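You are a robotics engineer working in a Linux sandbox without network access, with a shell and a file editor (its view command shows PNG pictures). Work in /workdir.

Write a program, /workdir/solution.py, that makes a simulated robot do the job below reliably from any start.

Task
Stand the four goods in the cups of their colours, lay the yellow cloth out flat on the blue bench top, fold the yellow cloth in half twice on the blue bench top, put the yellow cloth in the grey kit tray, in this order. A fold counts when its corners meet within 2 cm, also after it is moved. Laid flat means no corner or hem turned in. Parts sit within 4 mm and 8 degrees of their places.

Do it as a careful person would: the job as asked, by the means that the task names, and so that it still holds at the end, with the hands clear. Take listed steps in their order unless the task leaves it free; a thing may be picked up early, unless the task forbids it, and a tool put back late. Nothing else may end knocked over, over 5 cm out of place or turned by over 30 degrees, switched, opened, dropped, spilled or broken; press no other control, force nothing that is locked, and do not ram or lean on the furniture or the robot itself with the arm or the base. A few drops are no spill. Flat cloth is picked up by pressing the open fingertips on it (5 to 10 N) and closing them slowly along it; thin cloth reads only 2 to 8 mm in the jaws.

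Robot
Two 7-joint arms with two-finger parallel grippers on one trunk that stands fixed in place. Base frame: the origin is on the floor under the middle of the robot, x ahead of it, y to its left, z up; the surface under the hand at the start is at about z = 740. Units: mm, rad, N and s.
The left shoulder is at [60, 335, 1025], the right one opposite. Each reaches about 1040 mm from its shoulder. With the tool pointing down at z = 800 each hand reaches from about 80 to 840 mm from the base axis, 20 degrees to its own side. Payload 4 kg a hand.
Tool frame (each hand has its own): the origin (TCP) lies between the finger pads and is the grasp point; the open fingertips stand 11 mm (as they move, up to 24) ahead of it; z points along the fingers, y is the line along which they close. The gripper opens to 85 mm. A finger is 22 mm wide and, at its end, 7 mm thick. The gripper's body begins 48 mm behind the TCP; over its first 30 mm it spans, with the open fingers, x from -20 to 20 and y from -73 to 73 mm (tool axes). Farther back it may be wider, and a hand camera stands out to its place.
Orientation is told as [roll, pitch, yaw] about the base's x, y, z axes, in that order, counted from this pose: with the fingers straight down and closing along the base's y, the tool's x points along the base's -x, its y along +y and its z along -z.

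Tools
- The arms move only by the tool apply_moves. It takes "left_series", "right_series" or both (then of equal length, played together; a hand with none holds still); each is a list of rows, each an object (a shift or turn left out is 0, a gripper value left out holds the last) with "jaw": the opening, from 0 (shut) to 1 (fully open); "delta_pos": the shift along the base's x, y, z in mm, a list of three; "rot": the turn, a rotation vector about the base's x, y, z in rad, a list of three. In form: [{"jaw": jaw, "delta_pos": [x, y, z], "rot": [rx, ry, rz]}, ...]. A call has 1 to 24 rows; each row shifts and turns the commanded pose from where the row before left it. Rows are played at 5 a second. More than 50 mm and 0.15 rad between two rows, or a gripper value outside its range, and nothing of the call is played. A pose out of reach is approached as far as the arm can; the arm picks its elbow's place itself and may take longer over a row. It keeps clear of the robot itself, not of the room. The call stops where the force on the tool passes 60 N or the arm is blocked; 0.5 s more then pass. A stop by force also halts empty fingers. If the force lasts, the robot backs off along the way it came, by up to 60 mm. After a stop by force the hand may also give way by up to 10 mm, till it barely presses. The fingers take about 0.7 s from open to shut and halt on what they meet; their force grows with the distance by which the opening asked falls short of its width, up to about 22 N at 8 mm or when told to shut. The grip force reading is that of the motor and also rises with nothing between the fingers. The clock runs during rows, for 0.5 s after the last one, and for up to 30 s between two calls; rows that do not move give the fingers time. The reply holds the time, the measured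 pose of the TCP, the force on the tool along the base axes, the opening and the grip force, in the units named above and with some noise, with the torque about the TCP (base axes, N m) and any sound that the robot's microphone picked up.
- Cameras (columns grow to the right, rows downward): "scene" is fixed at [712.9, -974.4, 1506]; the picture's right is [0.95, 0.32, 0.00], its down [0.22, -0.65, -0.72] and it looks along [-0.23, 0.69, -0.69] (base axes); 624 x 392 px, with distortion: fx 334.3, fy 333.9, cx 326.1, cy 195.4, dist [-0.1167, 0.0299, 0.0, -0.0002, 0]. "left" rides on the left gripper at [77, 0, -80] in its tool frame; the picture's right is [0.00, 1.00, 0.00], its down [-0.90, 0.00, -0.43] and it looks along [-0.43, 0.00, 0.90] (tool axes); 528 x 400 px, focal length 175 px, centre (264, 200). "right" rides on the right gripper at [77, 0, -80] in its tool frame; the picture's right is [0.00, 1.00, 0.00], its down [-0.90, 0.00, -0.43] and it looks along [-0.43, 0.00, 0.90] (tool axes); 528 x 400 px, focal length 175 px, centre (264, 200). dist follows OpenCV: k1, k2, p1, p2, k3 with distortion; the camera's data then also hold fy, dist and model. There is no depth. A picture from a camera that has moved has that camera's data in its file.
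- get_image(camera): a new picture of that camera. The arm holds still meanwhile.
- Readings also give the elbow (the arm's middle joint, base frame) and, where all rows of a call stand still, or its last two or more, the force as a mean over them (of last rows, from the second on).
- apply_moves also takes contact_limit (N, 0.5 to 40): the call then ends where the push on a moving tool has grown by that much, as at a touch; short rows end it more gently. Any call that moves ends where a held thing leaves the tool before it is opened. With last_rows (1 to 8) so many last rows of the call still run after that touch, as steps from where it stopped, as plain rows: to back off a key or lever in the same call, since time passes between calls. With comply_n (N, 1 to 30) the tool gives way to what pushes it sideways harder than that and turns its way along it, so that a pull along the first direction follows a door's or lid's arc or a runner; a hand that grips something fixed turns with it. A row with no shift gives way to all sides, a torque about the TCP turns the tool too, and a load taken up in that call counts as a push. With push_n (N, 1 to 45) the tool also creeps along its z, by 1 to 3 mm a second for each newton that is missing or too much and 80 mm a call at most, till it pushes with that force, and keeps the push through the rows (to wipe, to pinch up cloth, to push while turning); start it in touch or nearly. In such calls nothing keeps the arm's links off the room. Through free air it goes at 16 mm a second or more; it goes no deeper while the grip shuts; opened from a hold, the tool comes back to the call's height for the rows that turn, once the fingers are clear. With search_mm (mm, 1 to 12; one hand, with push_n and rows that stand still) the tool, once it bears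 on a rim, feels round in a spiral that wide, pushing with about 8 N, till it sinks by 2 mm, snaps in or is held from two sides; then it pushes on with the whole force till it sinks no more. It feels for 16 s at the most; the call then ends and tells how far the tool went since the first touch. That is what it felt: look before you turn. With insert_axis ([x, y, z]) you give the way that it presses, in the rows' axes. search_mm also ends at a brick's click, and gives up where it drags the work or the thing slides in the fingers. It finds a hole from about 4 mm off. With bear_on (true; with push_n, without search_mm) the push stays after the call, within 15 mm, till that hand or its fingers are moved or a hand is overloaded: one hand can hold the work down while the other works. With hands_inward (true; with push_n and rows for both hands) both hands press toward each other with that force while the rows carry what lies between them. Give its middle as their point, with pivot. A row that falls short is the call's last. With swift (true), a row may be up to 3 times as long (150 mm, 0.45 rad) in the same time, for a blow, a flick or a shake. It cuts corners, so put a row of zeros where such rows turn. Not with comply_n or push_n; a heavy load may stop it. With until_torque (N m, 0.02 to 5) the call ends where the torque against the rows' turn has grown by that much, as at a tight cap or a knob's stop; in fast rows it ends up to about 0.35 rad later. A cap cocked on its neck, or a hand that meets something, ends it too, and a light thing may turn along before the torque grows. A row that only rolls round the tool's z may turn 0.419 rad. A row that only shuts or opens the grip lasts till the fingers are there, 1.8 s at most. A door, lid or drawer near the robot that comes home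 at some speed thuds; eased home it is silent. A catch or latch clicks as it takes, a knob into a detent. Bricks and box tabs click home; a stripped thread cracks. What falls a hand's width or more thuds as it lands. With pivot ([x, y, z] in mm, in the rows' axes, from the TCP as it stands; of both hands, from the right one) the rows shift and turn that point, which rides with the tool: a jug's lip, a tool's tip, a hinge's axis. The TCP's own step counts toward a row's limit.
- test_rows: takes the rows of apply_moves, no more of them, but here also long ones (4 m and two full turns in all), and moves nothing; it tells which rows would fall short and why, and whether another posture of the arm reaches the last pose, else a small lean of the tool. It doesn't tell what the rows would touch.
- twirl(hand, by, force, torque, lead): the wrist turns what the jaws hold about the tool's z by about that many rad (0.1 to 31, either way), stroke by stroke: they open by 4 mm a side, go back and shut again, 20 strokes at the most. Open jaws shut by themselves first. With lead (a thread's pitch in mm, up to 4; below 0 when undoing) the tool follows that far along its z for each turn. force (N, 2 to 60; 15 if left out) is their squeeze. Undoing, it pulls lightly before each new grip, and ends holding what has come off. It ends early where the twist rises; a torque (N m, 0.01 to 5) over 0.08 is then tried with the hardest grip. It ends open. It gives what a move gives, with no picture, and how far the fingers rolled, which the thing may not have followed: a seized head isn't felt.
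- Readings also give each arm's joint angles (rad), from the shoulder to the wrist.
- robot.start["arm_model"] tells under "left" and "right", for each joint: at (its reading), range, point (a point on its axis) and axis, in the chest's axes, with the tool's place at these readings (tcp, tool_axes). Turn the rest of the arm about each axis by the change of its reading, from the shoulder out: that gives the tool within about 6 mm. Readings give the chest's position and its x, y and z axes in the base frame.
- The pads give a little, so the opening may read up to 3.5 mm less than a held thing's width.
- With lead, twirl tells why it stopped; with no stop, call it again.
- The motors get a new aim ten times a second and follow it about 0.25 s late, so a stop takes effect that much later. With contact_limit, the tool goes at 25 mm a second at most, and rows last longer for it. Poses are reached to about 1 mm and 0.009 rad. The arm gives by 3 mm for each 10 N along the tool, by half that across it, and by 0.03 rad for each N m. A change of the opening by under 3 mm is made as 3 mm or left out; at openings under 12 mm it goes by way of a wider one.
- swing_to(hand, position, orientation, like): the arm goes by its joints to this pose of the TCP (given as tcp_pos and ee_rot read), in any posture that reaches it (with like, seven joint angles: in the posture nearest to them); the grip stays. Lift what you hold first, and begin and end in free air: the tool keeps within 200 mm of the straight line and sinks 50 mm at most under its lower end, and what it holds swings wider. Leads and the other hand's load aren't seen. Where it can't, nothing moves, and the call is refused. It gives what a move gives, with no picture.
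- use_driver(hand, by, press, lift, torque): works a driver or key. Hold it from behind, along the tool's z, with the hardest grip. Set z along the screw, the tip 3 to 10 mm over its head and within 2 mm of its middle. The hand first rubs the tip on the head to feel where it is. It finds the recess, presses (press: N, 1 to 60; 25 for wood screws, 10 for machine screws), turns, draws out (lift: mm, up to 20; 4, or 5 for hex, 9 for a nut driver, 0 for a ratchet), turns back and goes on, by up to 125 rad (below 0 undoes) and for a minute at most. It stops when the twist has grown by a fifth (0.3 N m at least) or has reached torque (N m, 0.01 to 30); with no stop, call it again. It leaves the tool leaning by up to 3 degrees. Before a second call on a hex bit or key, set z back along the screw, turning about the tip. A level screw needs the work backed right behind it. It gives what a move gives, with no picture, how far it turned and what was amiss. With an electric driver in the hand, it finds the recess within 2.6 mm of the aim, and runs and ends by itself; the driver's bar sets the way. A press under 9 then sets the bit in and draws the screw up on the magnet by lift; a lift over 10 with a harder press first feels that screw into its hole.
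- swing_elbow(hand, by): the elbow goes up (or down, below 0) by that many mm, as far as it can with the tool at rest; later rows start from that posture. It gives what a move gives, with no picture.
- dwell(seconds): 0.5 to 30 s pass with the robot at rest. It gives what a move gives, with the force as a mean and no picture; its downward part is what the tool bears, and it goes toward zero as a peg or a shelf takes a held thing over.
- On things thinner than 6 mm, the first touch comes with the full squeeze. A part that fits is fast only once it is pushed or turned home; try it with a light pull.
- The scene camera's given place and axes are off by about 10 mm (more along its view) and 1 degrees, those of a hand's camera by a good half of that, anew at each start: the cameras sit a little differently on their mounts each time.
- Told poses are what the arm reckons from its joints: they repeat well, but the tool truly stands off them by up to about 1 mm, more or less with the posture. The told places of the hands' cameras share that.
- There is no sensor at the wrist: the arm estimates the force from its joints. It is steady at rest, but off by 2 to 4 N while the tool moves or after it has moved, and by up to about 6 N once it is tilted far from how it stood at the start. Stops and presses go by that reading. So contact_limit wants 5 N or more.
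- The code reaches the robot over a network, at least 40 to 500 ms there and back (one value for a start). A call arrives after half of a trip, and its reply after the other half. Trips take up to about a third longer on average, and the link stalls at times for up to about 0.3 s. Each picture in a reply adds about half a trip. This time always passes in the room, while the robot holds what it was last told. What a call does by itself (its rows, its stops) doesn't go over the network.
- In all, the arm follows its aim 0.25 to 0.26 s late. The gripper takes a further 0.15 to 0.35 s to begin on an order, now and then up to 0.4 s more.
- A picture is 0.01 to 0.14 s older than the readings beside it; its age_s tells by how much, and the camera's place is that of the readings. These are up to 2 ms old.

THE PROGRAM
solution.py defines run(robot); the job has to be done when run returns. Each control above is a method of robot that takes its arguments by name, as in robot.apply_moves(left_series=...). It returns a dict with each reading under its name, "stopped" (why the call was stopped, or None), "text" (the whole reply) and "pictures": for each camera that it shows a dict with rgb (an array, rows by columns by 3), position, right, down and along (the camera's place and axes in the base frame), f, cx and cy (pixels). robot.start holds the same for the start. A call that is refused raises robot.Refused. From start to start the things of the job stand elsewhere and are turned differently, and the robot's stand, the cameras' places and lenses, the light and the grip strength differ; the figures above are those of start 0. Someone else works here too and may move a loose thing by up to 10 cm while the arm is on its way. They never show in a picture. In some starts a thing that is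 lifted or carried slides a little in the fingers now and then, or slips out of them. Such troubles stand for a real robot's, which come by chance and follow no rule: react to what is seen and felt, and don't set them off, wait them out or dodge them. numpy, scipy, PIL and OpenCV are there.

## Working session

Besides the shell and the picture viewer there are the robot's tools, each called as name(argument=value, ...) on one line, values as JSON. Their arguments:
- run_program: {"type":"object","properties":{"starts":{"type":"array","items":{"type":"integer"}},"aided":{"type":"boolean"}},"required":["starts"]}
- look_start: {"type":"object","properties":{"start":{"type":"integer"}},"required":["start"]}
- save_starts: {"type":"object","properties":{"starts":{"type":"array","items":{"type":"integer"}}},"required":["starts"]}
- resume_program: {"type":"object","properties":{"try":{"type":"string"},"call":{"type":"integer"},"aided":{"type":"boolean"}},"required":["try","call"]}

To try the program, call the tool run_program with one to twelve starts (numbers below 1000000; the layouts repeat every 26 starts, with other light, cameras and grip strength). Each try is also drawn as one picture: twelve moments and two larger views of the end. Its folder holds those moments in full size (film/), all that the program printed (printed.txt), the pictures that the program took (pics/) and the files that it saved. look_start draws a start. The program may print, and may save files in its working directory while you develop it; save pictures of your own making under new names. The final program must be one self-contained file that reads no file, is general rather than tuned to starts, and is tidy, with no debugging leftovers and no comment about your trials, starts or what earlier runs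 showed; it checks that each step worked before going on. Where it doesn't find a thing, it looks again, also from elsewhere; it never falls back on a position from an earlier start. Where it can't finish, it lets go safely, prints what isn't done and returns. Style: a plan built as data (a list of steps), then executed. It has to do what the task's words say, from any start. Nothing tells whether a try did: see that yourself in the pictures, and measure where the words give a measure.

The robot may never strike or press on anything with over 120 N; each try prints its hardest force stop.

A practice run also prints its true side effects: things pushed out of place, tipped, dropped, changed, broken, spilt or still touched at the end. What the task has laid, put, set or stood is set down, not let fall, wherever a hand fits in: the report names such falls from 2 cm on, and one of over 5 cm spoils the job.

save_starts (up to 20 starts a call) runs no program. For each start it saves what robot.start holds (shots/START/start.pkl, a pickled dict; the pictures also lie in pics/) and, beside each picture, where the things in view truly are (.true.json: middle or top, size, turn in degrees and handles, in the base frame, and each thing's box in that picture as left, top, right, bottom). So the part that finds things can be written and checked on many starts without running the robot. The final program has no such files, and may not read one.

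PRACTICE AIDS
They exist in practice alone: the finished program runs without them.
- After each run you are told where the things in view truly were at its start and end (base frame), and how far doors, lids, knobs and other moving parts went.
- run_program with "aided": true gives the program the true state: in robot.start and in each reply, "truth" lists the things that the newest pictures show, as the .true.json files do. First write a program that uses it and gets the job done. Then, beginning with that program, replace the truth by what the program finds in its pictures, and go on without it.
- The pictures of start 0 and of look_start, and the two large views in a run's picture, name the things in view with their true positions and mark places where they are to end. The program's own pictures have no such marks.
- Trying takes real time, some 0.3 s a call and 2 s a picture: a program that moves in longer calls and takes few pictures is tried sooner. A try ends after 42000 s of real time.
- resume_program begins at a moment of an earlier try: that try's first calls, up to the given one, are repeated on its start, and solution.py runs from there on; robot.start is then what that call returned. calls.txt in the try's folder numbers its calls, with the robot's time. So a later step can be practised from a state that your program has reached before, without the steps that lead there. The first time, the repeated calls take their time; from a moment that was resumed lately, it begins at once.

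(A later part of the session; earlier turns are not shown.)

```bash
cd /workdir && grep -h "stopped in row\|slipped" runs/052_start*/dbg.txt runs/048_start*/dbg.txt | grep -v "^##" | sed 's/.*stopped in row [0-9]* //' | cut -c1-110 | sed 's/[0-9]\+/N/g' | sort | uniq -c; for s in 88 89 91 97; do grep -B3 "^## The cloth needs another try: stopped" runs/052_start$s/dbg.txt | grep -v "^##\|^--" | cut -c1-150 | head -9; done
```

```text
     80 (left hand): the arm was blocked (upper arm on something outside); the commanded pose is now the measured one
      4 (left hand): the held thing left the tool; the commanded pose is now the measured one
      2 (right hand): it sank and bears again, or is held from two sides; the commanded pose is now the measured one
    116 (right hand): the force on the tool changed by as much as was asked; the commanded pose now lies on the row's 
     11 (right hand): the held thing left the tool; the commanded pose is now the measured one
      1 (right hand): the held thing left the tool; the commanded pose is now the measured one heard: thud
217 t391.9 mv19  l[329, 396, 789] w6.7 F[0, -1, 0] e479 r[330, 109, 790] w2.7 F[-1, 1, 1] e-62 
218 t393.8 swing_elbow {'hand': 'left', 'by': 200.0} l[329, 396, 789] w6.7 F[2, -1, 0] e439  left hand out of reach, approached as far as the arm can:
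219 t395.9 mv2  l[318, 398, 783] w6.7 F[2, 1, 0] e476 r[318, 110, 783] w2.7 F[0, 1, 0] e-61 stopped in row 2 (left hand): the arm was blocked (upper a
    pinched [6.1, 3.6] [740, 741]
241 t463.2 mv15  l[644, 399, 1067] w5.2 F[1, -1, 1] e358 r[638, 95, 1064] w2.1 F[1, 1, 1] e-129 
242 t468.5 mv21  l[315, 404, 781] w5.2 F[1, 0, 1] e486 r[314, 102, 781] w2.1 F[3, -1, 1] e-53 stopped in row 21 (left hand): the arm was blocked (uppe
    pinched [5.2, 4.0] [742, 741]
265 t532.7 mv15  l[643, 397, 1070] w4.0 F[1, -1, 1] e380 r[636, 99, 1068] w4.0 F[1, -1, 0] e-134 
266 t538.6 mv20  l[318, 401, 783] w4.0 F[2, -1, 0] e477 r[318, 102, 782] w4.0 F[1, 1, 1] e-63 stopped in row 20 (left hand): the arm was blocked (uppe
262 t451.2 mv7 {'push_n': 7.0} l[740, 142, 766] w2.9 F[0, -1, 7] e214 r[465, -17, 766] w8.1 F[0, -1, 8] e-134 
    pinched [2.9, 8.1] [741, 742]
263 t452.8 mv21  l[733, 153, 836] w2.9 F[0, -3, -3] e221 r[476, -29, 841] w0.0 F[1, 0, -1] e-167 stopped in row 4 (right hand): the held thing left th
348 t755.4 mv7 {'push_n': 7.0} l[452, 209, 764] w4.1 F[-1, 0, 8] e207 r[630, 105, 766] w1.2 F[3, 0, 7] e-118 
    pinched [4.1, 1.2] [740, 742]
349 t757.2 mv19  l[447, 209, 820] w4.1 F[1, -2, -1] e215 r[623, 101, 818] w0.3 F[-1, 0, -1] e-112 stopped in row 4 (right hand): the held thing left t
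440 t1083.2 mv7 {'push_n': 7.0} l[485, -58, 766] w1.7 F[2, -2, 7] e99 
    pinched [1.7] [741]
441 t1086.9 mv19  l[536, -179, 1179] w0.3 F[1, 0, -2] e138 stopped in row 16 (left hand): the held thing left the tool; the commanded pose is now the 
169 t311.4 mv7 {'push_n': 7.0} l[423, 133, 764] w4.0 F[-2, -3, 8] e219 r[561, -70, 765] w1.5 F[1, -1, 8] e-169 
    pinched [4.0, 1.5] [740, 741]
170 t315.3 mv18  l[375, 123, 1071] w4.0 F[0, 0, 0] e310 r[372, -121, 1070] w0.4 F[0, 0, 1] e-290 stopped in row 15 (right hand): the held thing left t
762 t1622.0 mv7 {'push_n': 7.0} l[795, 109, 768] w6.1 F[-1, -1, 7] e192 r[804, -106, 768] w5.1 F[-2, -2, 8] e-183 
    pinched [6.1, 5.1] [744, 744]
763 t1623.5 mv22  l[781, 112, 840] w0.0 F[0, -1, 0] e198 r[790, -108, 840] w4.0 F[-2, 0, 0] e-186 stopped in row 4 (left hand): the held thing left th
806 t1750.6 mv7 {'push_n': 7.0} l[550, 249, 765] w3.2 F[-4, -2, 7] e238 r[567, -70, 766] w7.6 F[-2, -1, 6] e-123 
    pinched [3.2, 7.6] [740, 742]
807 t1752.4 mv13  l[562, 246, 864] w3.2 F[0, -1, 0] e242 r[575, -74, 862] w0.0 F[-2, -3, 0] e-143 stopped in row 4 (right hand): the held thing left t
```

```bash
cd /workdir && wc -l src/*.py exp/*.py dev/*.py | tail -120
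```

```text
    65 src/10_head.py
   220 src/20_arms.py
   124 src/30_views.py
   186 src/40_scene.py
   168 src/45_goods_seen.py
   196 src/50_job.py
   106 src/60_goods.py
   166 src/62_goods_plan.py
   228 src/64_goods_move.py
   133 src/70_cloth_seen.py
   256 src/72_cloth_hands.py
   157 src/73_smooth.py
   176 src/74_spread.py
   135 src/76_fold.py
    43 src/90_plan.py
    81 exp/base.py
    30 exp/d1.py
    26 exp/dbg.py
    49 exp/e1.py
    83 exp/f2.py
    20 exp/m1.py
    13 exp/m2.py
    30 exp/m3.py
    18 exp/m4.py
    15 exp/m5.py
    19 exp/m6.py
    44 exp/pic.py
    18 exp/r0.py
     8 exp/r1.py
    24 exp/r2.py
    16 exp/r3.py
     6 exp/r4.py
    17 exp/r5.py
     5 exp/r6.py
    64 exp/s1.py
    34 exp/s2.py
    17 exp/state.py
    30 exp/v1.py
    46 exp/v2.py
    36 exp/v3.py
    12 exp/v4.py
     7 exp/v5.py
     8 exp/v6.py
     1 exp/var.py
    44 dev/base0.py
    28 dev/cal0.py
    66 dev/cal1.py
    35 dev/col0.py
     9 dev/crop.py
    16 dev/cstat.py
    16 dev/folds.py
    38 dev/hook.py
     8 dev/ik2.py
    15 dev/ikdata.py
    38 dev/ikfit.py
    65 dev/lib.py
     1 dev/lim.py
    26 dev/mkstate.py
    81 dev/mock.py
    10 dev/mont.py
     9 dev/pics.py
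    11 dev/pleats.py
    25 dev/prof0.py
    20 dev/seq.py
    10 dev/show.py
     7 dev/side.py
    33 dev/story.py
    15 dev/summ.py
    40 dev/t48.py
    20 dev/t49.py
    37 dev/t50.py
    12 dev/t51.py
    15 dev/t52.py
     9 dev/t53.py
    28 dev/t54.py
    14 dev/t55.py
    17 dev/t56.py
    14 dev/t57.py
    16 dev/t58.py
    15 dev/t59.py
    16 dev/t_blunt.py
    14 dev/t_cal.py
    15 dev/t_catch.py
    24 dev/t_comf.py
    13 dev/t_fallen.py
     9 dev/t_flat.py
    12 dev/t_hang.py
    14 dev/t_hang2.py
    14 dev/t_hover.py
    23 dev/t_kind.py
     7 dev/t_loc.py
    10 dev/t_match.py
    10 dev/t_out.py
    22 dev/t_pic.py
    13 dev/t_plan.py
    14 dev/t_pleat.py
    15 dev/t_policy.py
    21 dev/t_prof.py
    15 dev/t_sag.py
    13 dev/t_seat.py
    16 dev/t_slide.py
    23 dev/t_stage.py
    11 dev/t_stroke.py
    16 dev/t_tilt.py
     5 dev/t_tr.py
    10 dev/tile.py
    11 dev/tops.py
     9 dev/tr.py
    15 dev/worst.py
    10 dev/zoom.py
  4419 total
```

```bash
cd /workdir && cat src/10_head.py src/20_arms.py
```

```text
"""Stand four goods in their cups, spread a cloth, fold it twice and lay it in the tray.

Lengths are in mm and angles in rad, in the robot's base frame unless said otherwise.
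The job is the list PLAN at the end of this file; run() works through it.
"""
import contextlib
import itertools
from collections import namedtuple
from functools import cached_property

import cv2
import numpy as np
from scipy.ndimage import gaussian_filter1d, map_coordinates, minimum_filter1d
from scipy.optimize import least_squares
from scipy.spatial.transform import Rotation

HANDS = ("left", "right")
SIDE = {"left": 1.0, "right": -1.0}
UP = np.array([0.0, 0.0, 1.0])
BENCH_Z = 740.0


class Trouble(Exception):
    """A step cannot go on as planned."""


def note(*words):
    """Tell how the job is going."""
    print(*words)


def norm(v):
    return float(np.linalg.norm(v))


def unit(v):
    v = np.asarray(v, float)
    return v / max(norm(v), 1e-9)


def wrap(angle):
    return (angle + np.pi) % (2 * np.pi) - np.pi


def heading(v):
    return float(np.arctan2(v[1], v[0]))


def along(angle):
    return np.array([np.cos(angle), np.sin(angle)])


def across(v):
    """A level vector turned a quarter turn to the left."""
    return np.array([-v[1], v[0]])


def at(xy, z):
    """Level coordinates (one point or many) raised to a height."""
    xy = np.asarray(xy, float)[..., :2]
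    return np.concatenate([xy, np.broadcast_to(np.asarray(z, float)[..., None], xy.shape[:-1] + (1,))], -1)


def turn(rotvec):
    return Rotation.from_rotvec(rotvec).as_matrix()
# ---------------------------------------------------------------- arms

FINGERS_DOWN = np.diag([-1.0, 1.0, -1.0])
JAW_MAX = 85.0
UPPER_ARM, FOREARM, WRIST_TO_TCP = 421.0, 314.0, 309.5
SHOULDER = {hand: np.array([60.0, 335.0 * SIDE[hand], 1025.0]) for hand in HANDS}

Pose = namedtuple("Pose", "pos rot jaw", defaults=(None, None, None))
Posture = namedtuple("Posture", "elbow wrist span bend roll")


def fingertip(opening):
    """How far the fingertips stand ahead of the TCP; they swing forward as they shut."""
    return np.sqrt(57.5 ** 2 - (opening / 2 - 5.5) ** 2) - 33.0


def tool(yaw, pitch=0.0, lean=(0.0, 0.0)):
    """Tool axes: pitched about the closing line, turned by yaw, then leant so that the fingers
    point toward the level vector lean, by its length."""
    return turn([lean[1], -lean[0], 0.0]) @ turn(UP * yaw) @ turn([0.0, pitch, 0.0]) @ FINGERS_DOWN


def yaw_of(rot):
    return heading(rot[:, 1]) - np.pi / 2


def posture(hand, pos, rot):
    """Roughly how the arm stands at a pose, with the elbow up."""
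    wrist = pos - WRIST_TO_TCP * rot[:, 2] - SHOULDER[hand]
    span = min(norm(wrist), UPPER_ARM + FOREARM - 1.0)
    out = unit(wrist)
    ahead = (span ** 2 + UPPER_ARM ** 2 - FOREARM ** 2) / (2 * span)
    elbow = ahead * out + np.sqrt(max(UPPER_ARM ** 2 - ahead ** 2, 0.0)) * unit(UP - out * out[2])
    forearm = unit(span * out - elbow)
    hinge = unit(np.cross(forearm, rot[:, 2]))
    roll = np.arctan2(-SIDE[hand] * hinge @ rot[:, 0], -hinge @ rot[:, 1])
    bend = np.arccos(np.clip(forearm @ rot[:, 2], -1, 1))
    return Posture(SHOULDER[hand] + elbow, SHOULDER[hand] + wrist, norm(wrist), float(bend), float(roll))


def ease(hand, pos, rot):
    """How far a pose lies inside the arm's comfortable range, in mm (below 0: outside it)."""
    _, _, span, bend, roll = posture(hand, pos, rot)
    return min(722.0 - span, span - 275.0, 200 * (1.92 - bend), 200 * (bend - 0.3), 200 * (2.95 - abs(roll)))


def roll_room(hand, poses):
    """Like ease, for the wrist's roll on the way through several poses."""
    return 200 * (2.95 - np.abs(np.unwrap([posture(hand, pose.pos, pose.rot).roll for pose in poses])).max())


def arm_gap(poses):
    """Roughly the least distance between the two arms."""
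    balls = []
    for hand, pose in poses.items():
        elbow, wrist = posture(hand, pose.pos, pose.rot)[:2]
        middles = np.r_[np.linspace(pose.pos - 60 * pose.rot[:, 2], wrist, 7), np.linspace(wrist, elbow, 8),
                        pose.pos + np.array([[75.0, 0, -87], [62, 0, -150]]) @ pose.rot.T]
        balls.append((middles, np.r_[60, 60, 60, 62, 66, 70, 70, [60] * 8, 36, 45]))
    (a, radii_a), (b, radii_b) = balls
    return float((np.linalg.norm(a[:, None] - b, axis=2) - radii_a[:, None] - radii_b).min())


def drawn_in(hand, pose):
    """The pose moved level toward the shoulder as far as the arm's length requires."""
    wrist = pose.pos - WRIST_TO_TCP * pose.rot[:, 2] - SHOULDER[hand]
    excess = norm(wrist[:2]) - np.sqrt(max(728.0 ** 2 - wrist[2] ** 2, 0.0))
    return pose._replace(pos=pose.pos - max(excess, 0.0) * unit(at(wrist, 0.0)))


class Chain:
    """One arm's joints. It follows a path with the least joint motion, so its elbow wanders."""

    def __init__(self, model, chest):
        self.at, self.ranges, self.points, self.axes, self.tcp = (np.array(model[key], float)
                                                                  for key in ("at", "range", "point", "axis", "tcp"))
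        self.chest = np.array(chest, float)

    def frames(self, joints):
        """A point on each joint's axis, these axes, and the TCP."""
        rot, shift, points, axes = np.eye(3), self.chest, [], []
        for point, axis, own in zip(self.points, self.axes, turn(self.axes * (joints - self.at)[:, None])):
            points.append(rot @ point + shift)
            axes.append(rot @ axis)
            rot = rot @ own
            shift = points[-1] - rot @ point
        return np.array(points), np.array(axes), rot @ self.tcp + shift

    def after(self, joints, row):
        """The joints after a row."""
        for _ in range(3):
            points, axes, tcp = self.frames(joints)
            jacobian = np.c_[np.cross(axes, tcp - points) / 1000, axes]
            twist = np.r_[np.divide(row["delta_pos"], 1000), row["rot"]] / 3
            joints = joints + jacobian @ np.linalg.solve(jacobian.T @ jacobian + 1e-5 * np.eye(6), twist)
        return joints

    def strays(self, joints, wall):
        """Whether the elbow should be brought back to its highest place: near the side wall or a joint's end,
        or when it has swung far, the hand is in free air and the upper arm would not then stand upright."""
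        points, _, tcp = self.frames(joints)
        elbow, out = points[3] - points[1], unit(points[5] - points[1])
        aside = elbow - (elbow @ out) * out
        top = unit(UP - out * out[2])
        highest, swivel = elbow - aside + norm(aside) * top, np.arccos(np.clip(unit(aside) @ top, -1, 1))
        if points[3][1] > wall - 85 and elbow[1] > highest[1] + 20:
            return True
        if np.abs(self.ranges - joints[:, None]).min() < 0.1 and swivel > 0.15:
            return True
        return swivel > 0.35 and norm(aside) > 90 and tcp[2] > BENCH_Z + 85 and highest[:2] @ unit(out[:2]) > 110


class Arms:
    """Moves the hands along straight legs between absolute poses and keeps the latest readings."""

    def __init__(self, robot):
        self.robot = robot
        self.state = robot.start
        self.chains = {hand: Chain(self.state["arm_model"][hand], self.state["chest position"]) for hand in HANDS}
        self.side_wall, self.cramped = np.inf, set()

    def pos(self, hand):
        return np.array(self.state[hand + "_tcp_pos"], float)

    def rot(self, hand):
        return Rotation.from_euler("xyz", self.state[hand + "_ee_rot"]).as_matrix() @ FINGERS_DOWN

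    def opening(self, hand):
        return float(self.state[hand + "_gripper_width"])

    def tip(self, hand):
        return self.pos(hand) + self.rot(hand)[:, 2] * fingertip(self.opening(hand))

    def force(self, hand):
        return np.array(self.state.get(hand + "_mean force", self.state[hand + "_contact_force"]), float)

    def call(self, control, **arguments):
        try:
            self.state = getattr(self.robot, control)(**arguments)
        except self.robot.Refused as refusal:
            raise Trouble(f"{control} was refused: {refusal}") from refusal
        return self.state

    @staticmethod
    def _turns(hand, start, goal, joint):
        """Split a change of orientation into a roll about the tool's axis, taken the way round that
        the last joint allows from its present angle, and a tilt."""
        tilt = np.cross(start.rot[:, 2], goal.rot[:, 2])
        tilt = unit(tilt) * np.arctan2(norm(tilt), start.rot[:, 2] @ goal.rot[:, 2])
        rest = start.rot.T @ turn(-tilt) @ goal.rot
        roll = np.arctan2(rest[1, 0], rest[0, 0])
        if abs(roll) > 0.7:
            change = posture(hand, goal.pos, goal.rot).roll - joint
            roll += 2 * np.pi * np.round((SIDE[hand] * change - roll) / (2 * np.pi))
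        return roll, tilt

    def trace(self, legs):
        """The poses, row by row, of legs given as dicts: hand -> Pose, 'step' (mm a row), 'rows' (at least)."""
        hands = [hand for hand in HANDS if any(hand in leg for leg in legs)]
        path = {hand: [Pose(self.pos(hand), self.rot(hand))] for hand in hands}
        joints = {hand: self.state[hand + "_joint angles"][6] for hand in hands}
        for leg in legs:
            count, changes = leg.get("rows", 1), {}
            for hand in hands:
                start, goal = path[hand][-1], leg.get(hand, Pose())
                goal = Pose(start.pos if goal.pos is None else np.asarray(goal.pos, float),
                            start.rot if goal.rot is None else goal.rot, goal.jaw)
                roll, tilt = self._turns(hand, start, goal, joints[hand])
                joints[hand] += SIDE[hand] * roll
                changes[hand] = start, goal, roll, tilt
                count = max(count, int(np.ceil(norm(goal.pos - start.pos) / leg.get("step", 48.0))),
                            int(np.ceil(np.hypot(roll, norm(tilt)) / 0.145)))
            for count in itertools.count(count):
                rows = {hand: [drawn_in(hand, Pose(start.pos + share * (goal.pos - start.pos),
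                                                   turn(share * tilt) @ start.rot @ turn(UP * share * roll), goal.jaw))
                               for share in np.arange(1, count + 1) / count]
                        for hand, (start, goal, roll, tilt) in changes.items()}
                if all(norm(a.pos - b.pos) < 49.5 for h in hands for a, b in zip(path[h][-1:] + rows[h], rows[h])):
                    break
            for hand in hands:
                path[hand] += rows[hand]
        return path

    def _steady_rows(self, hand, rows, least):
        """How many of the rows, and at least so many, can be played before the elbow strays."""
        joints = np.array(self.state[hand + "_joint angles"], float)
        for count, row in enumerate(rows):
            if count >= least and self.chains[hand].strays(joints, self.side_wall):
                return count
            joints = self.chains[hand].after(joints, row)
        return len(rows)

    def move(self, *legs, **options):
        """Play the legs, and raise the elbows on the way where they stray. Returns why the robot stopped
        or fell short, or None."""
        series = {}
        for hand, poses in self.trace(legs).items():
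            rows = series[hand] = []
            for before, after in zip(poses, poses[1:]):
                rows.append({"delta_pos": (after.pos - before.pos).tolist(),
                             "rot": Rotation.from_matrix(after.rot @ before.rot.T).as_rotvec().tolist()})
                if after.jaw is not None:
                    rows[-1]["jaw"] = float(np.clip(after.jaw / JAW_MAX, 0.0, 1.0))
        least = dict.fromkeys(series, 24 if options else 1)
        while total := len(next(iter(series.values()))):
            size = int(np.ceil(total / np.ceil(total / 24)))
            steady = {hand: self._steady_rows(hand, rows[:size], least[hand]) for hand, rows in series.items()}
            count = min(steady.values())
            reply = self.call("apply_moves", **{hand + "_series": rows[:count] for hand, rows in series.items()}, **options)
            short = [key for key in reply if "out of reach" in key]
            self.cramped |= {key.split()[0] for key in short}
            if reply["stopped"] or short:
                return reply["stopped"] or short[0]
            for hand in series:
                if steady[hand] < min(size, count + 3):
                    if self.call("swing_elbow", hand=hand, by=200.0)["stopped"]:
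                        return self.state["stopped"]
                    least[hand] = 2 if norm(np.subtract(self.state[hand + "_elbow"], reply[hand + "_elbow"])) > 10 else 8
                series[hand] = series[hand][count:]
        return None
```

```bash
cd /workdir && cat src/30_views.py src/50_job.py
```

```text
# ---------------------------------------------------------------- pictures

BENCH_COLOUR = np.array([88.0, 116.0, 142.0])
# Hue (degrees), half width of the hue band, least saturation.
HUES = {"red": (1, 12, 0.42), "orange": (24, 10, 0.45), "yellow": (52, 16, 0.3), "teal": (180, 15, 0.5),
        "blue": (210, 12, 0.24), "purple": (263, 24, 0.38)}


def sample(image, pixels):
    """Bilinear values of a picture or mask at (column, row) positions."""
    where = [pixels[..., 1], pixels[..., 0]]
    if image.ndim == 3:
        return np.stack([sample(image[..., k], pixels) for k in range(image.shape[2])], -1)
    return map_coordinates(image, where, order=1, mode="nearest", output=np.float32)


def disc(radius):
    return cv2.getStructuringElement(cv2.MORPH_ELLIPSE, (2 * radius + 1, 2 * radius + 1))


class Camera:
    """A hand's camera: its told mount, its colour balance and the correction found by calibration
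    (shift and turn in its own axes, and the relative error of the focal length)."""

    def __init__(self, picture, tcp):
        self.mount = np.array([picture[k] for k in ("right", "down", "along")]) @ (picture["position"] - tcp)
        self.fix = np.zeros(7)
        self.gain = np.ones(3, np.float32)

    def balance(self, picture):
        """Scale the colours so that the bench top gets its usual blue."""
        hsv = cv2.cvtColor(picture["rgb"].astype(np.float32) / 255, cv2.COLOR_RGB2HSV)
        bluish = (np.abs(hsv[..., 0] - 210) < 18) & (hsv[..., 1] > 0.17) & (hsv[..., 2] > 0.25)
        if bluish.sum() > 2000:
            bluish &= hsv[..., 1] > 0.75 * np.percentile(hsv[..., 1][bluish], 90)
            self.gain = (BENCH_COLOUR / np.median(picture["rgb"][bluish], 0)).astype(np.float32)


class View:
    """One picture of a hand's camera with the pose it was taken from."""

    def __init__(self, hand, camera, picture, tcp):
        self.hand, self.camera, self.tcp = hand, camera, np.array(tcp, float)
        self.told_axes = np.array([picture[k] for k in ("right", "down", "along")], float)
        self.told_focal, self.centre = picture["f"], np.array([picture["cx"], picture["cy"]], float)
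        rgb = picture["rgb"]
        if np.any(picture.get("dist", 0)):
            lens = np.array([[picture["f"], 0, picture["cx"]], [0, picture["fy"], picture["cy"]], [0, 0, 1]])
            square = lens.copy()
            square[1, 1] = picture["f"]
            rgb = cv2.undistort(rgb, lens, np.asarray(picture["dist"], float), None, square)
        self.rgb = rgb.astype(np.float32) * camera.gain / 255
        self.size = np.array(rgb.shape[1::-1])
        self._masks = {}

    def frame(self, fix=None):
        fix = self.camera.fix if fix is None else fix
        return (self.tcp + (self.camera.mount + fix[:3]) @ self.told_axes,
                turn(-fix[3:6]) @ self.told_axes, self.told_focal * (1 + fix[6]))

    @property
    def eye(self):
        return self.frame()[0]

    def project(self, points, fix=None):
        eye, axes, focal = self.frame(fix)
        local = (points - eye) @ axes.T
        return local[..., :2] / np.maximum(local[..., 2:], 1.0) * focal + self.centre

    def on_level(self, pixels, z, fix=None):
        """Where the rays through pixels meet the level z."""
        eye, axes, focal = self.frame(fix)
        rays = at((np.asarray(pixels, float) - self.centre) / focal, 1.0) @ axes
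        return eye[:2] + rays[..., :2] * ((z - eye[2]) / np.minimum(rays[..., 2], -0.02))[..., None]

    def inside(self, pixels, border=2):
        return np.all((pixels >= border) & (pixels <= self.size - 1 - border), -1)

    @cached_property
    def hsv(self):
        return cv2.cvtColor(cv2.GaussianBlur(self.rgb, (0, 0), 0.7), cv2.COLOR_RGB2HSV)

    def mask(self, colour):
        if colour not in self._masks:
            hue, width, least = HUES[colour]
            h, s, v = cv2.split(self.hsv)
            self._masks[colour] = ((np.abs((h - hue + 180) % 360 - 180) < width) & (s > least)
                                   & (v > (0.2 if colour == "blue" else 0.12))).astype(np.uint8)
        return self._masks[colour]

    @cached_property
    def backdrop(self):
        """Mask of greys that are neither as dark as the fingers nor as light as a label."""
        _, s, v = cv2.split(self.hsv)
        return ((s < 0.3) & (v > 0.14) & (v < 0.5)).astype(np.uint8)

    def fill(self, points, grow=0):
        """Mask of the convex hull of points in space."""
        image = np.zeros(self.size[::-1], np.uint8)
        pixels = np.clip(self.project(points.reshape(-1, 3)), -4000, 4000)
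        cv2.fillConvexPoly(image, cv2.convexHull(np.round(pixels * 8).astype(np.int32)), 1, shift=3)
        return cv2.dilate(image, disc(grow)) if grow else image

    def outline(self, mask):
        """Points on the border of a mask, moved to where the colour is half way between both sides,
        and their outward normals."""
        contours = cv2.findContours(mask, cv2.RETR_EXTERNAL, cv2.CHAIN_APPROX_NONE)[0]
        points = np.concatenate([c[:, 0] for c in contours if len(c) > 8] + [np.zeros((0, 2))]).astype(float)
        points = points[self.inside(points, 5)]
        soft = cv2.GaussianBlur(mask.astype(np.float32), (0, 0), 1.5)
        normals = -np.stack([sample(cv2.Sobel(soft, cv2.CV_32F, *k), points) for k in ((1, 0), (0, 1))], 1)
        normals /= np.linalg.norm(normals, axis=1, keepdims=True) + 1e-6
        steps = np.linspace(-2.5, 3.5, 13)
        colours = sample(self.rgb, points[:, None] + steps[:, None] * normals[:, None])
        colours -= colours.mean(2, keepdims=True)
        contrast = colours[:, :2].mean(1) - colours[:, -2:].mean(1)
        share = np.einsum("nsk,nk->ns", colours - colours[:, -2:].mean(1, keepdims=True), contrast)
        share = np.clip(share / ((contrast ** 2).sum(1, keepdims=True) + 1e-6), 0, 1)
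        return points + normals * (steps[0] - 0.25 + 0.5 * share.sum(1))[:, None], normals


def circle(count):
    angles = np.arange(count) * 2 * np.pi / count
    return np.stack([np.cos(angles), np.sin(angles)], 1)
# ---------------------------------------------------------------- what the robot knows, and looking around

def hand_boxes(opening):
    """The hand as boxes in tool axes: their middles and half sizes."""
    tip, half = fingertip(opening), opening / 2
    spans = [((-20, 20), (-max(half + 31, 58), max(half + 31, 58)), (-78, -48)),    # body
             ((-42, 42), (-62, 62), (-105, -78)),
             ((-62, 46), (-46, 46), (-330, -105)),                                # wrist
             ((35, 108), (-16, 16), (-112, -62)),                                 # camera
             ((35, 95), (-48, 48), (-180, -120))]
    for s in (-1, 1):
        spans += [((-11, 11), sorted((s * half, s * (half + 9))), (tip - 22, tip)),
                  ((-13, 13), sorted((s * half, s * (half + 17))), (tip - 42, tip - 22)),
                  ((-20, 20), sorted((s * half, s * (half + 31))), (-48, tip - 42))]
    spans = np.array(spans, float)
    return spans.mean(2), (spans[..., 1] - spans[..., 0]) / 2


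def hand_corners(pose):
    middles, halves = hand_boxes(pose.jaw)
    signs = np.array(list(itertools.product((-1, 1), repeat=3)))
    return pose.pos + (middles[:, None] + halves[:, None] * signs).reshape(-1, 3) @ pose.rot.T


def hand_gap(pose, points, boxes=slice(None)):
    """The least distance from the hand to any of the points."""
    if not len(points):
        return 99.0
    middles, halves = hand_boxes(pose.jaw)
    over = np.abs(((points - pose.pos) @ pose.rot)[:, None] - middles[boxes]) - halves[boxes]
    return float((np.linalg.norm(np.maximum(over, 0), axis=2) + np.minimum(over.max(2), 0)).min())


TRAVEL_Z = BENCH_Z + 135  # fingertips at this height pass over every good


def above(pose, z=TRAVEL_Z):
    """The pose raised until the lowest part of the hand is at z."""
    return pose._replace(pos=pose.pos + UP * (z - hand_corners(pose)[:, 2].min()))


class Job:
    """The robot together with all that it has found out."""

    def __init__(self, robot):
        self.robot, self.arms = robot, Arms(robot)
        self.cameras, self.views = {}, []
        for hand in HANDS:
            picture = robot.start["pictures"][hand]
            self.cameras[hand] = Camera(picture, self.arms.pos(hand))
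            self.cameras[hand].balance(picture)
            self.views.append(View(hand, self.cameras[hand], picture, self.arms.pos(hand)))
        self.bench = self.tray = None
        self.goods, self.load = {}, None
        self.seated, self.lost, self.upset = set(), set(), set()    # colours of goods
        self.heap = np.zeros((0, 3))
        self.cloth = self.crease = None      # the cloth's outline, and the side of it that is its last fold
        self.cloth_place = np.array([500.0, 200.0])
        self.missed_folds = 0

    def look(self, hand):
        picture = self.robot.get_image(camera=hand)["pictures"][hand]
        self.views = self.views[-15:] + [View(hand, self.cameras[hand], picture, self.arms.pos(hand))]
        return self.views[-1]

    def pose(self, hand):
        return Pose(self.arms.pos(hand), self.arms.rot(hand), self.arms.opening(hand))

    def go(self, *legs, **options):
        """Move, and treat any stop as trouble."""
        stopped = self.arms.move(*legs, **options)
        if stopped:
            raise Trouble(stopped)

    def rise(self, hand):
        """A leg straight up to where the hand passes over all goods, if it is not there yet."""
        here = self.pose(hand)
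        return {hand: Pose(at(here.pos, max(here.pos[2], above(here).pos[2])))}

    def travel(self, hand, goal):
        """Legs that take the empty hand over everything to a pose above the goods."""
        start = self.rise(hand)[hand].pos
        path = self.arms.trace([{hand: Pose(start)}, {hand: goal}])[hand]
        lowest = min(hand_corners(pose._replace(jaw=goal.jaw))[:, 2].min() for pose in path if pose.pos[2] > start[2] - 1 or pose.jaw is not None)
        extra = UP * max(0.0, TRAVEL_Z - 5 - lowest)
        return [{hand: Pose(start + extra)}, {hand: goal._replace(pos=goal.pos + extra)}, {hand: goal}]

    def shift(self, goals):
        """Take both hands over the goods to their goals: together, or one after the other if that keeps the arms apart."""
        def gap(legs):
            path = self.arms.trace(legs)
            return min(15.0, *(arm_gap(dict(zip(HANDS, poses))) for poses in zip(path["left"][1:], path["right"][1:])))

        rise = {**self.rise("left"), **self.rise("right")}
        orders = [[goals]] + [[{hand: goals[hand]} for hand in order] for order in itertools.permutations(HANDS)]
        self.go(*max(([rise] + legs for legs in orders), key=gap), {})

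    def unwind(self):
        """Lift each empty hand whose arm has fallen short of a pose, and swing that arm back to how it stood at first."""
        start = self.robot.start
        for hand in sorted(self.arms.cramped):
            self.arms.move({hand: Pose(at(self.arms.pos(hand), max(self.arms.pos(hand)[2], TRAVEL_Z + 80)))})
            if self.arms.pos(hand)[2] > TRAVEL_Z + 60:
                with contextlib.suppress(Trouble):
                    self.arms.call("swing_to", hand=hand, position=list(start[hand + "_tcp_pos"]),
                                   orientation=list(start[hand + "_ee_rot"]), like=list(start[hand + "_joint angles"]))
        self.arms.cramped.clear()

    def look_from(self, hand, pose):
        self.go(*self.travel(hand, pose), {})
        return self.look(hand)

    def wall_gap(self, pose):
        """The least distance from the hand to the walls behind and left of the bench."""
        return float(self.bench.margins(hand_corners(pose))[:, [1, 3]].min())

    def obstacles(self, without=None):
        """Points on the tray and on the goods."""
        ahead, left = (np.linspace(-half, half, int(half / 4)) for half in TRAY_HALF)
        rim = [self.tray.point(u, v) for u in ahead for v in left[[0, -1]]]
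        rim += [self.tray.point(u, v) for u in (ahead[0], CUP_ROW - 35, ahead[-1]) for v in left]
        cups = [self.tray.cup(colour) + (radius + 2) * circle(16) for colour, (_, radius) in CUPS.items()]
        goods = [placing.cloud() for colour, placing in self.goods.items() if colour != without]
        return np.concatenate([at(rim, TRAY_RIM_Z), at(np.concatenate(cups), CUP_RIM_Z)] + goods)

    def resting(self, hand):
        """A pose high up at the hand's own side, out of the other hand's way."""
        y = min(self.bench.left - 190, 340.0) if hand == "left" else -400.0
        return Pose(np.array([400.0, y, 1080.0]), tool(SIDE[hand] * 1.2), JAW_MAX)


def viewpoint(hand, xy, z, yaw, pitch=0.0):
    """A pose from which the hand's camera has xy well in view, drawn in until the arm reaches it."""
    rot = tool(yaw, pitch)
    pos = at(xy, z) + at(along(yaw), 0.0) * (77 - (z + 80 - BENCH_Z) * np.tan(0.36 - pitch))
    for _ in range(60):
        if ease(hand, pos, rot) > 0:
            break
        outward = unit(at(pos - SHOULDER[hand], 0.0))
        pos = pos + 10 * outward * (1 if norm((pos - SHOULDER[hand])[:2]) < 450 else -1)
    return Pose(pos, rot, JAW_MAX)


def facing(hand, xy, twist):
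    """The yaw that points away from the hand's shoulder toward xy, twisted the way that its wrist turns."""
    return heading(xy - SHOULDER[hand][:2]) + SIDE[hand] * twist


def bench_tour(job, height=1020.0):
    """Pictures from above that together cover the bench."""
    bench = job.bench
    for hand, y in (("right", bench.right + 250), ("right", bench.right + 500), ("left", bench.left - 280)):
        for x in (bench.near + 180, bench.far - 150):
            xy = np.array([x, y])
            other = HANDS[hand == "left"]
            job.go({hand: Pose(at(job.arms.pos(hand), max(job.arms.pos(hand)[2], TRAVEL_Z + 40)))},
                   {hand: viewpoint(hand, xy, height, facing(hand, xy, 0.5)), other: job.resting(other)}, {})
            yield job.look(hand)


def trace_heap(views, bench):
    """Points that are yellow in every picture that shows them."""
    grid = np.stack(np.meshgrid(np.arange(bench.near, bench.far, 12.0), np.arange(bench.right, bench.left, 12.0),
                                BENCH_Z + np.array([8.0, 30, 50, 70])), -1).reshape(-1, 3)
    yellow, bare = np.zeros(len(grid)), np.zeros(len(grid))
    for view in views:
        pixels = view.project(grid)
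        yellow += view.inside(pixels) * sample(view.mask("yellow"), pixels)
        bare += view.inside(pixels) * sample(view.mask("blue"), pixels)
    return grid[(yellow > 1.5) & (bare < 0.5)]


def get_bearings(job):
    """Look at the cups and the bench's edges from several poses, and calibrate both cameras on them."""
    job.bench = rough_bench(job.views)
    job.arms.side_wall = job.bench.left
    found = next(filter(None, map(spot_cups, itertools.chain(job.views[-1:], bench_tour(job)))), None)
    if not found:
        raise Trouble("the tray's cups were not found")
    job.tray = found[0]
    for _ in range(3):
        cups = job.tray.point(CUP_ROW, 0)
        end = np.array([(job.bench.near + job.bench.far) / 2 - 60, job.bench.left - 230])
        views = []
        for z, twist, pitch in ((1000, 0.25, 0.0), (880, 0.25, 0.25), (880, 1.6, 0.1), (880, 3.1, 0.1)):
            left = Pose(at([np.clip(end[0], 420, 600), min(end[1], 330)], z + 15), tool(twist + 0.4 * (twist < 3), 0.0), JAW_MAX)
            job.go({"right": viewpoint("right", cups, z, facing("right", cups, twist), pitch), "left": left}, {})
            views += [job.look(hand) for hand in HANDS]
        job.bench, job.tray, agreement = calibrate(views, job.cameras)
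        if agreement > 0.85:
            job.arms.side_wall = job.bench.left
            job.heap = trace_heap(views, job.bench)
            if len(job.heap):
                job.cloth_place = job.heap[:, :2].mean(0)
            return
    raise Trouble("the cameras could not be calibrated")
```

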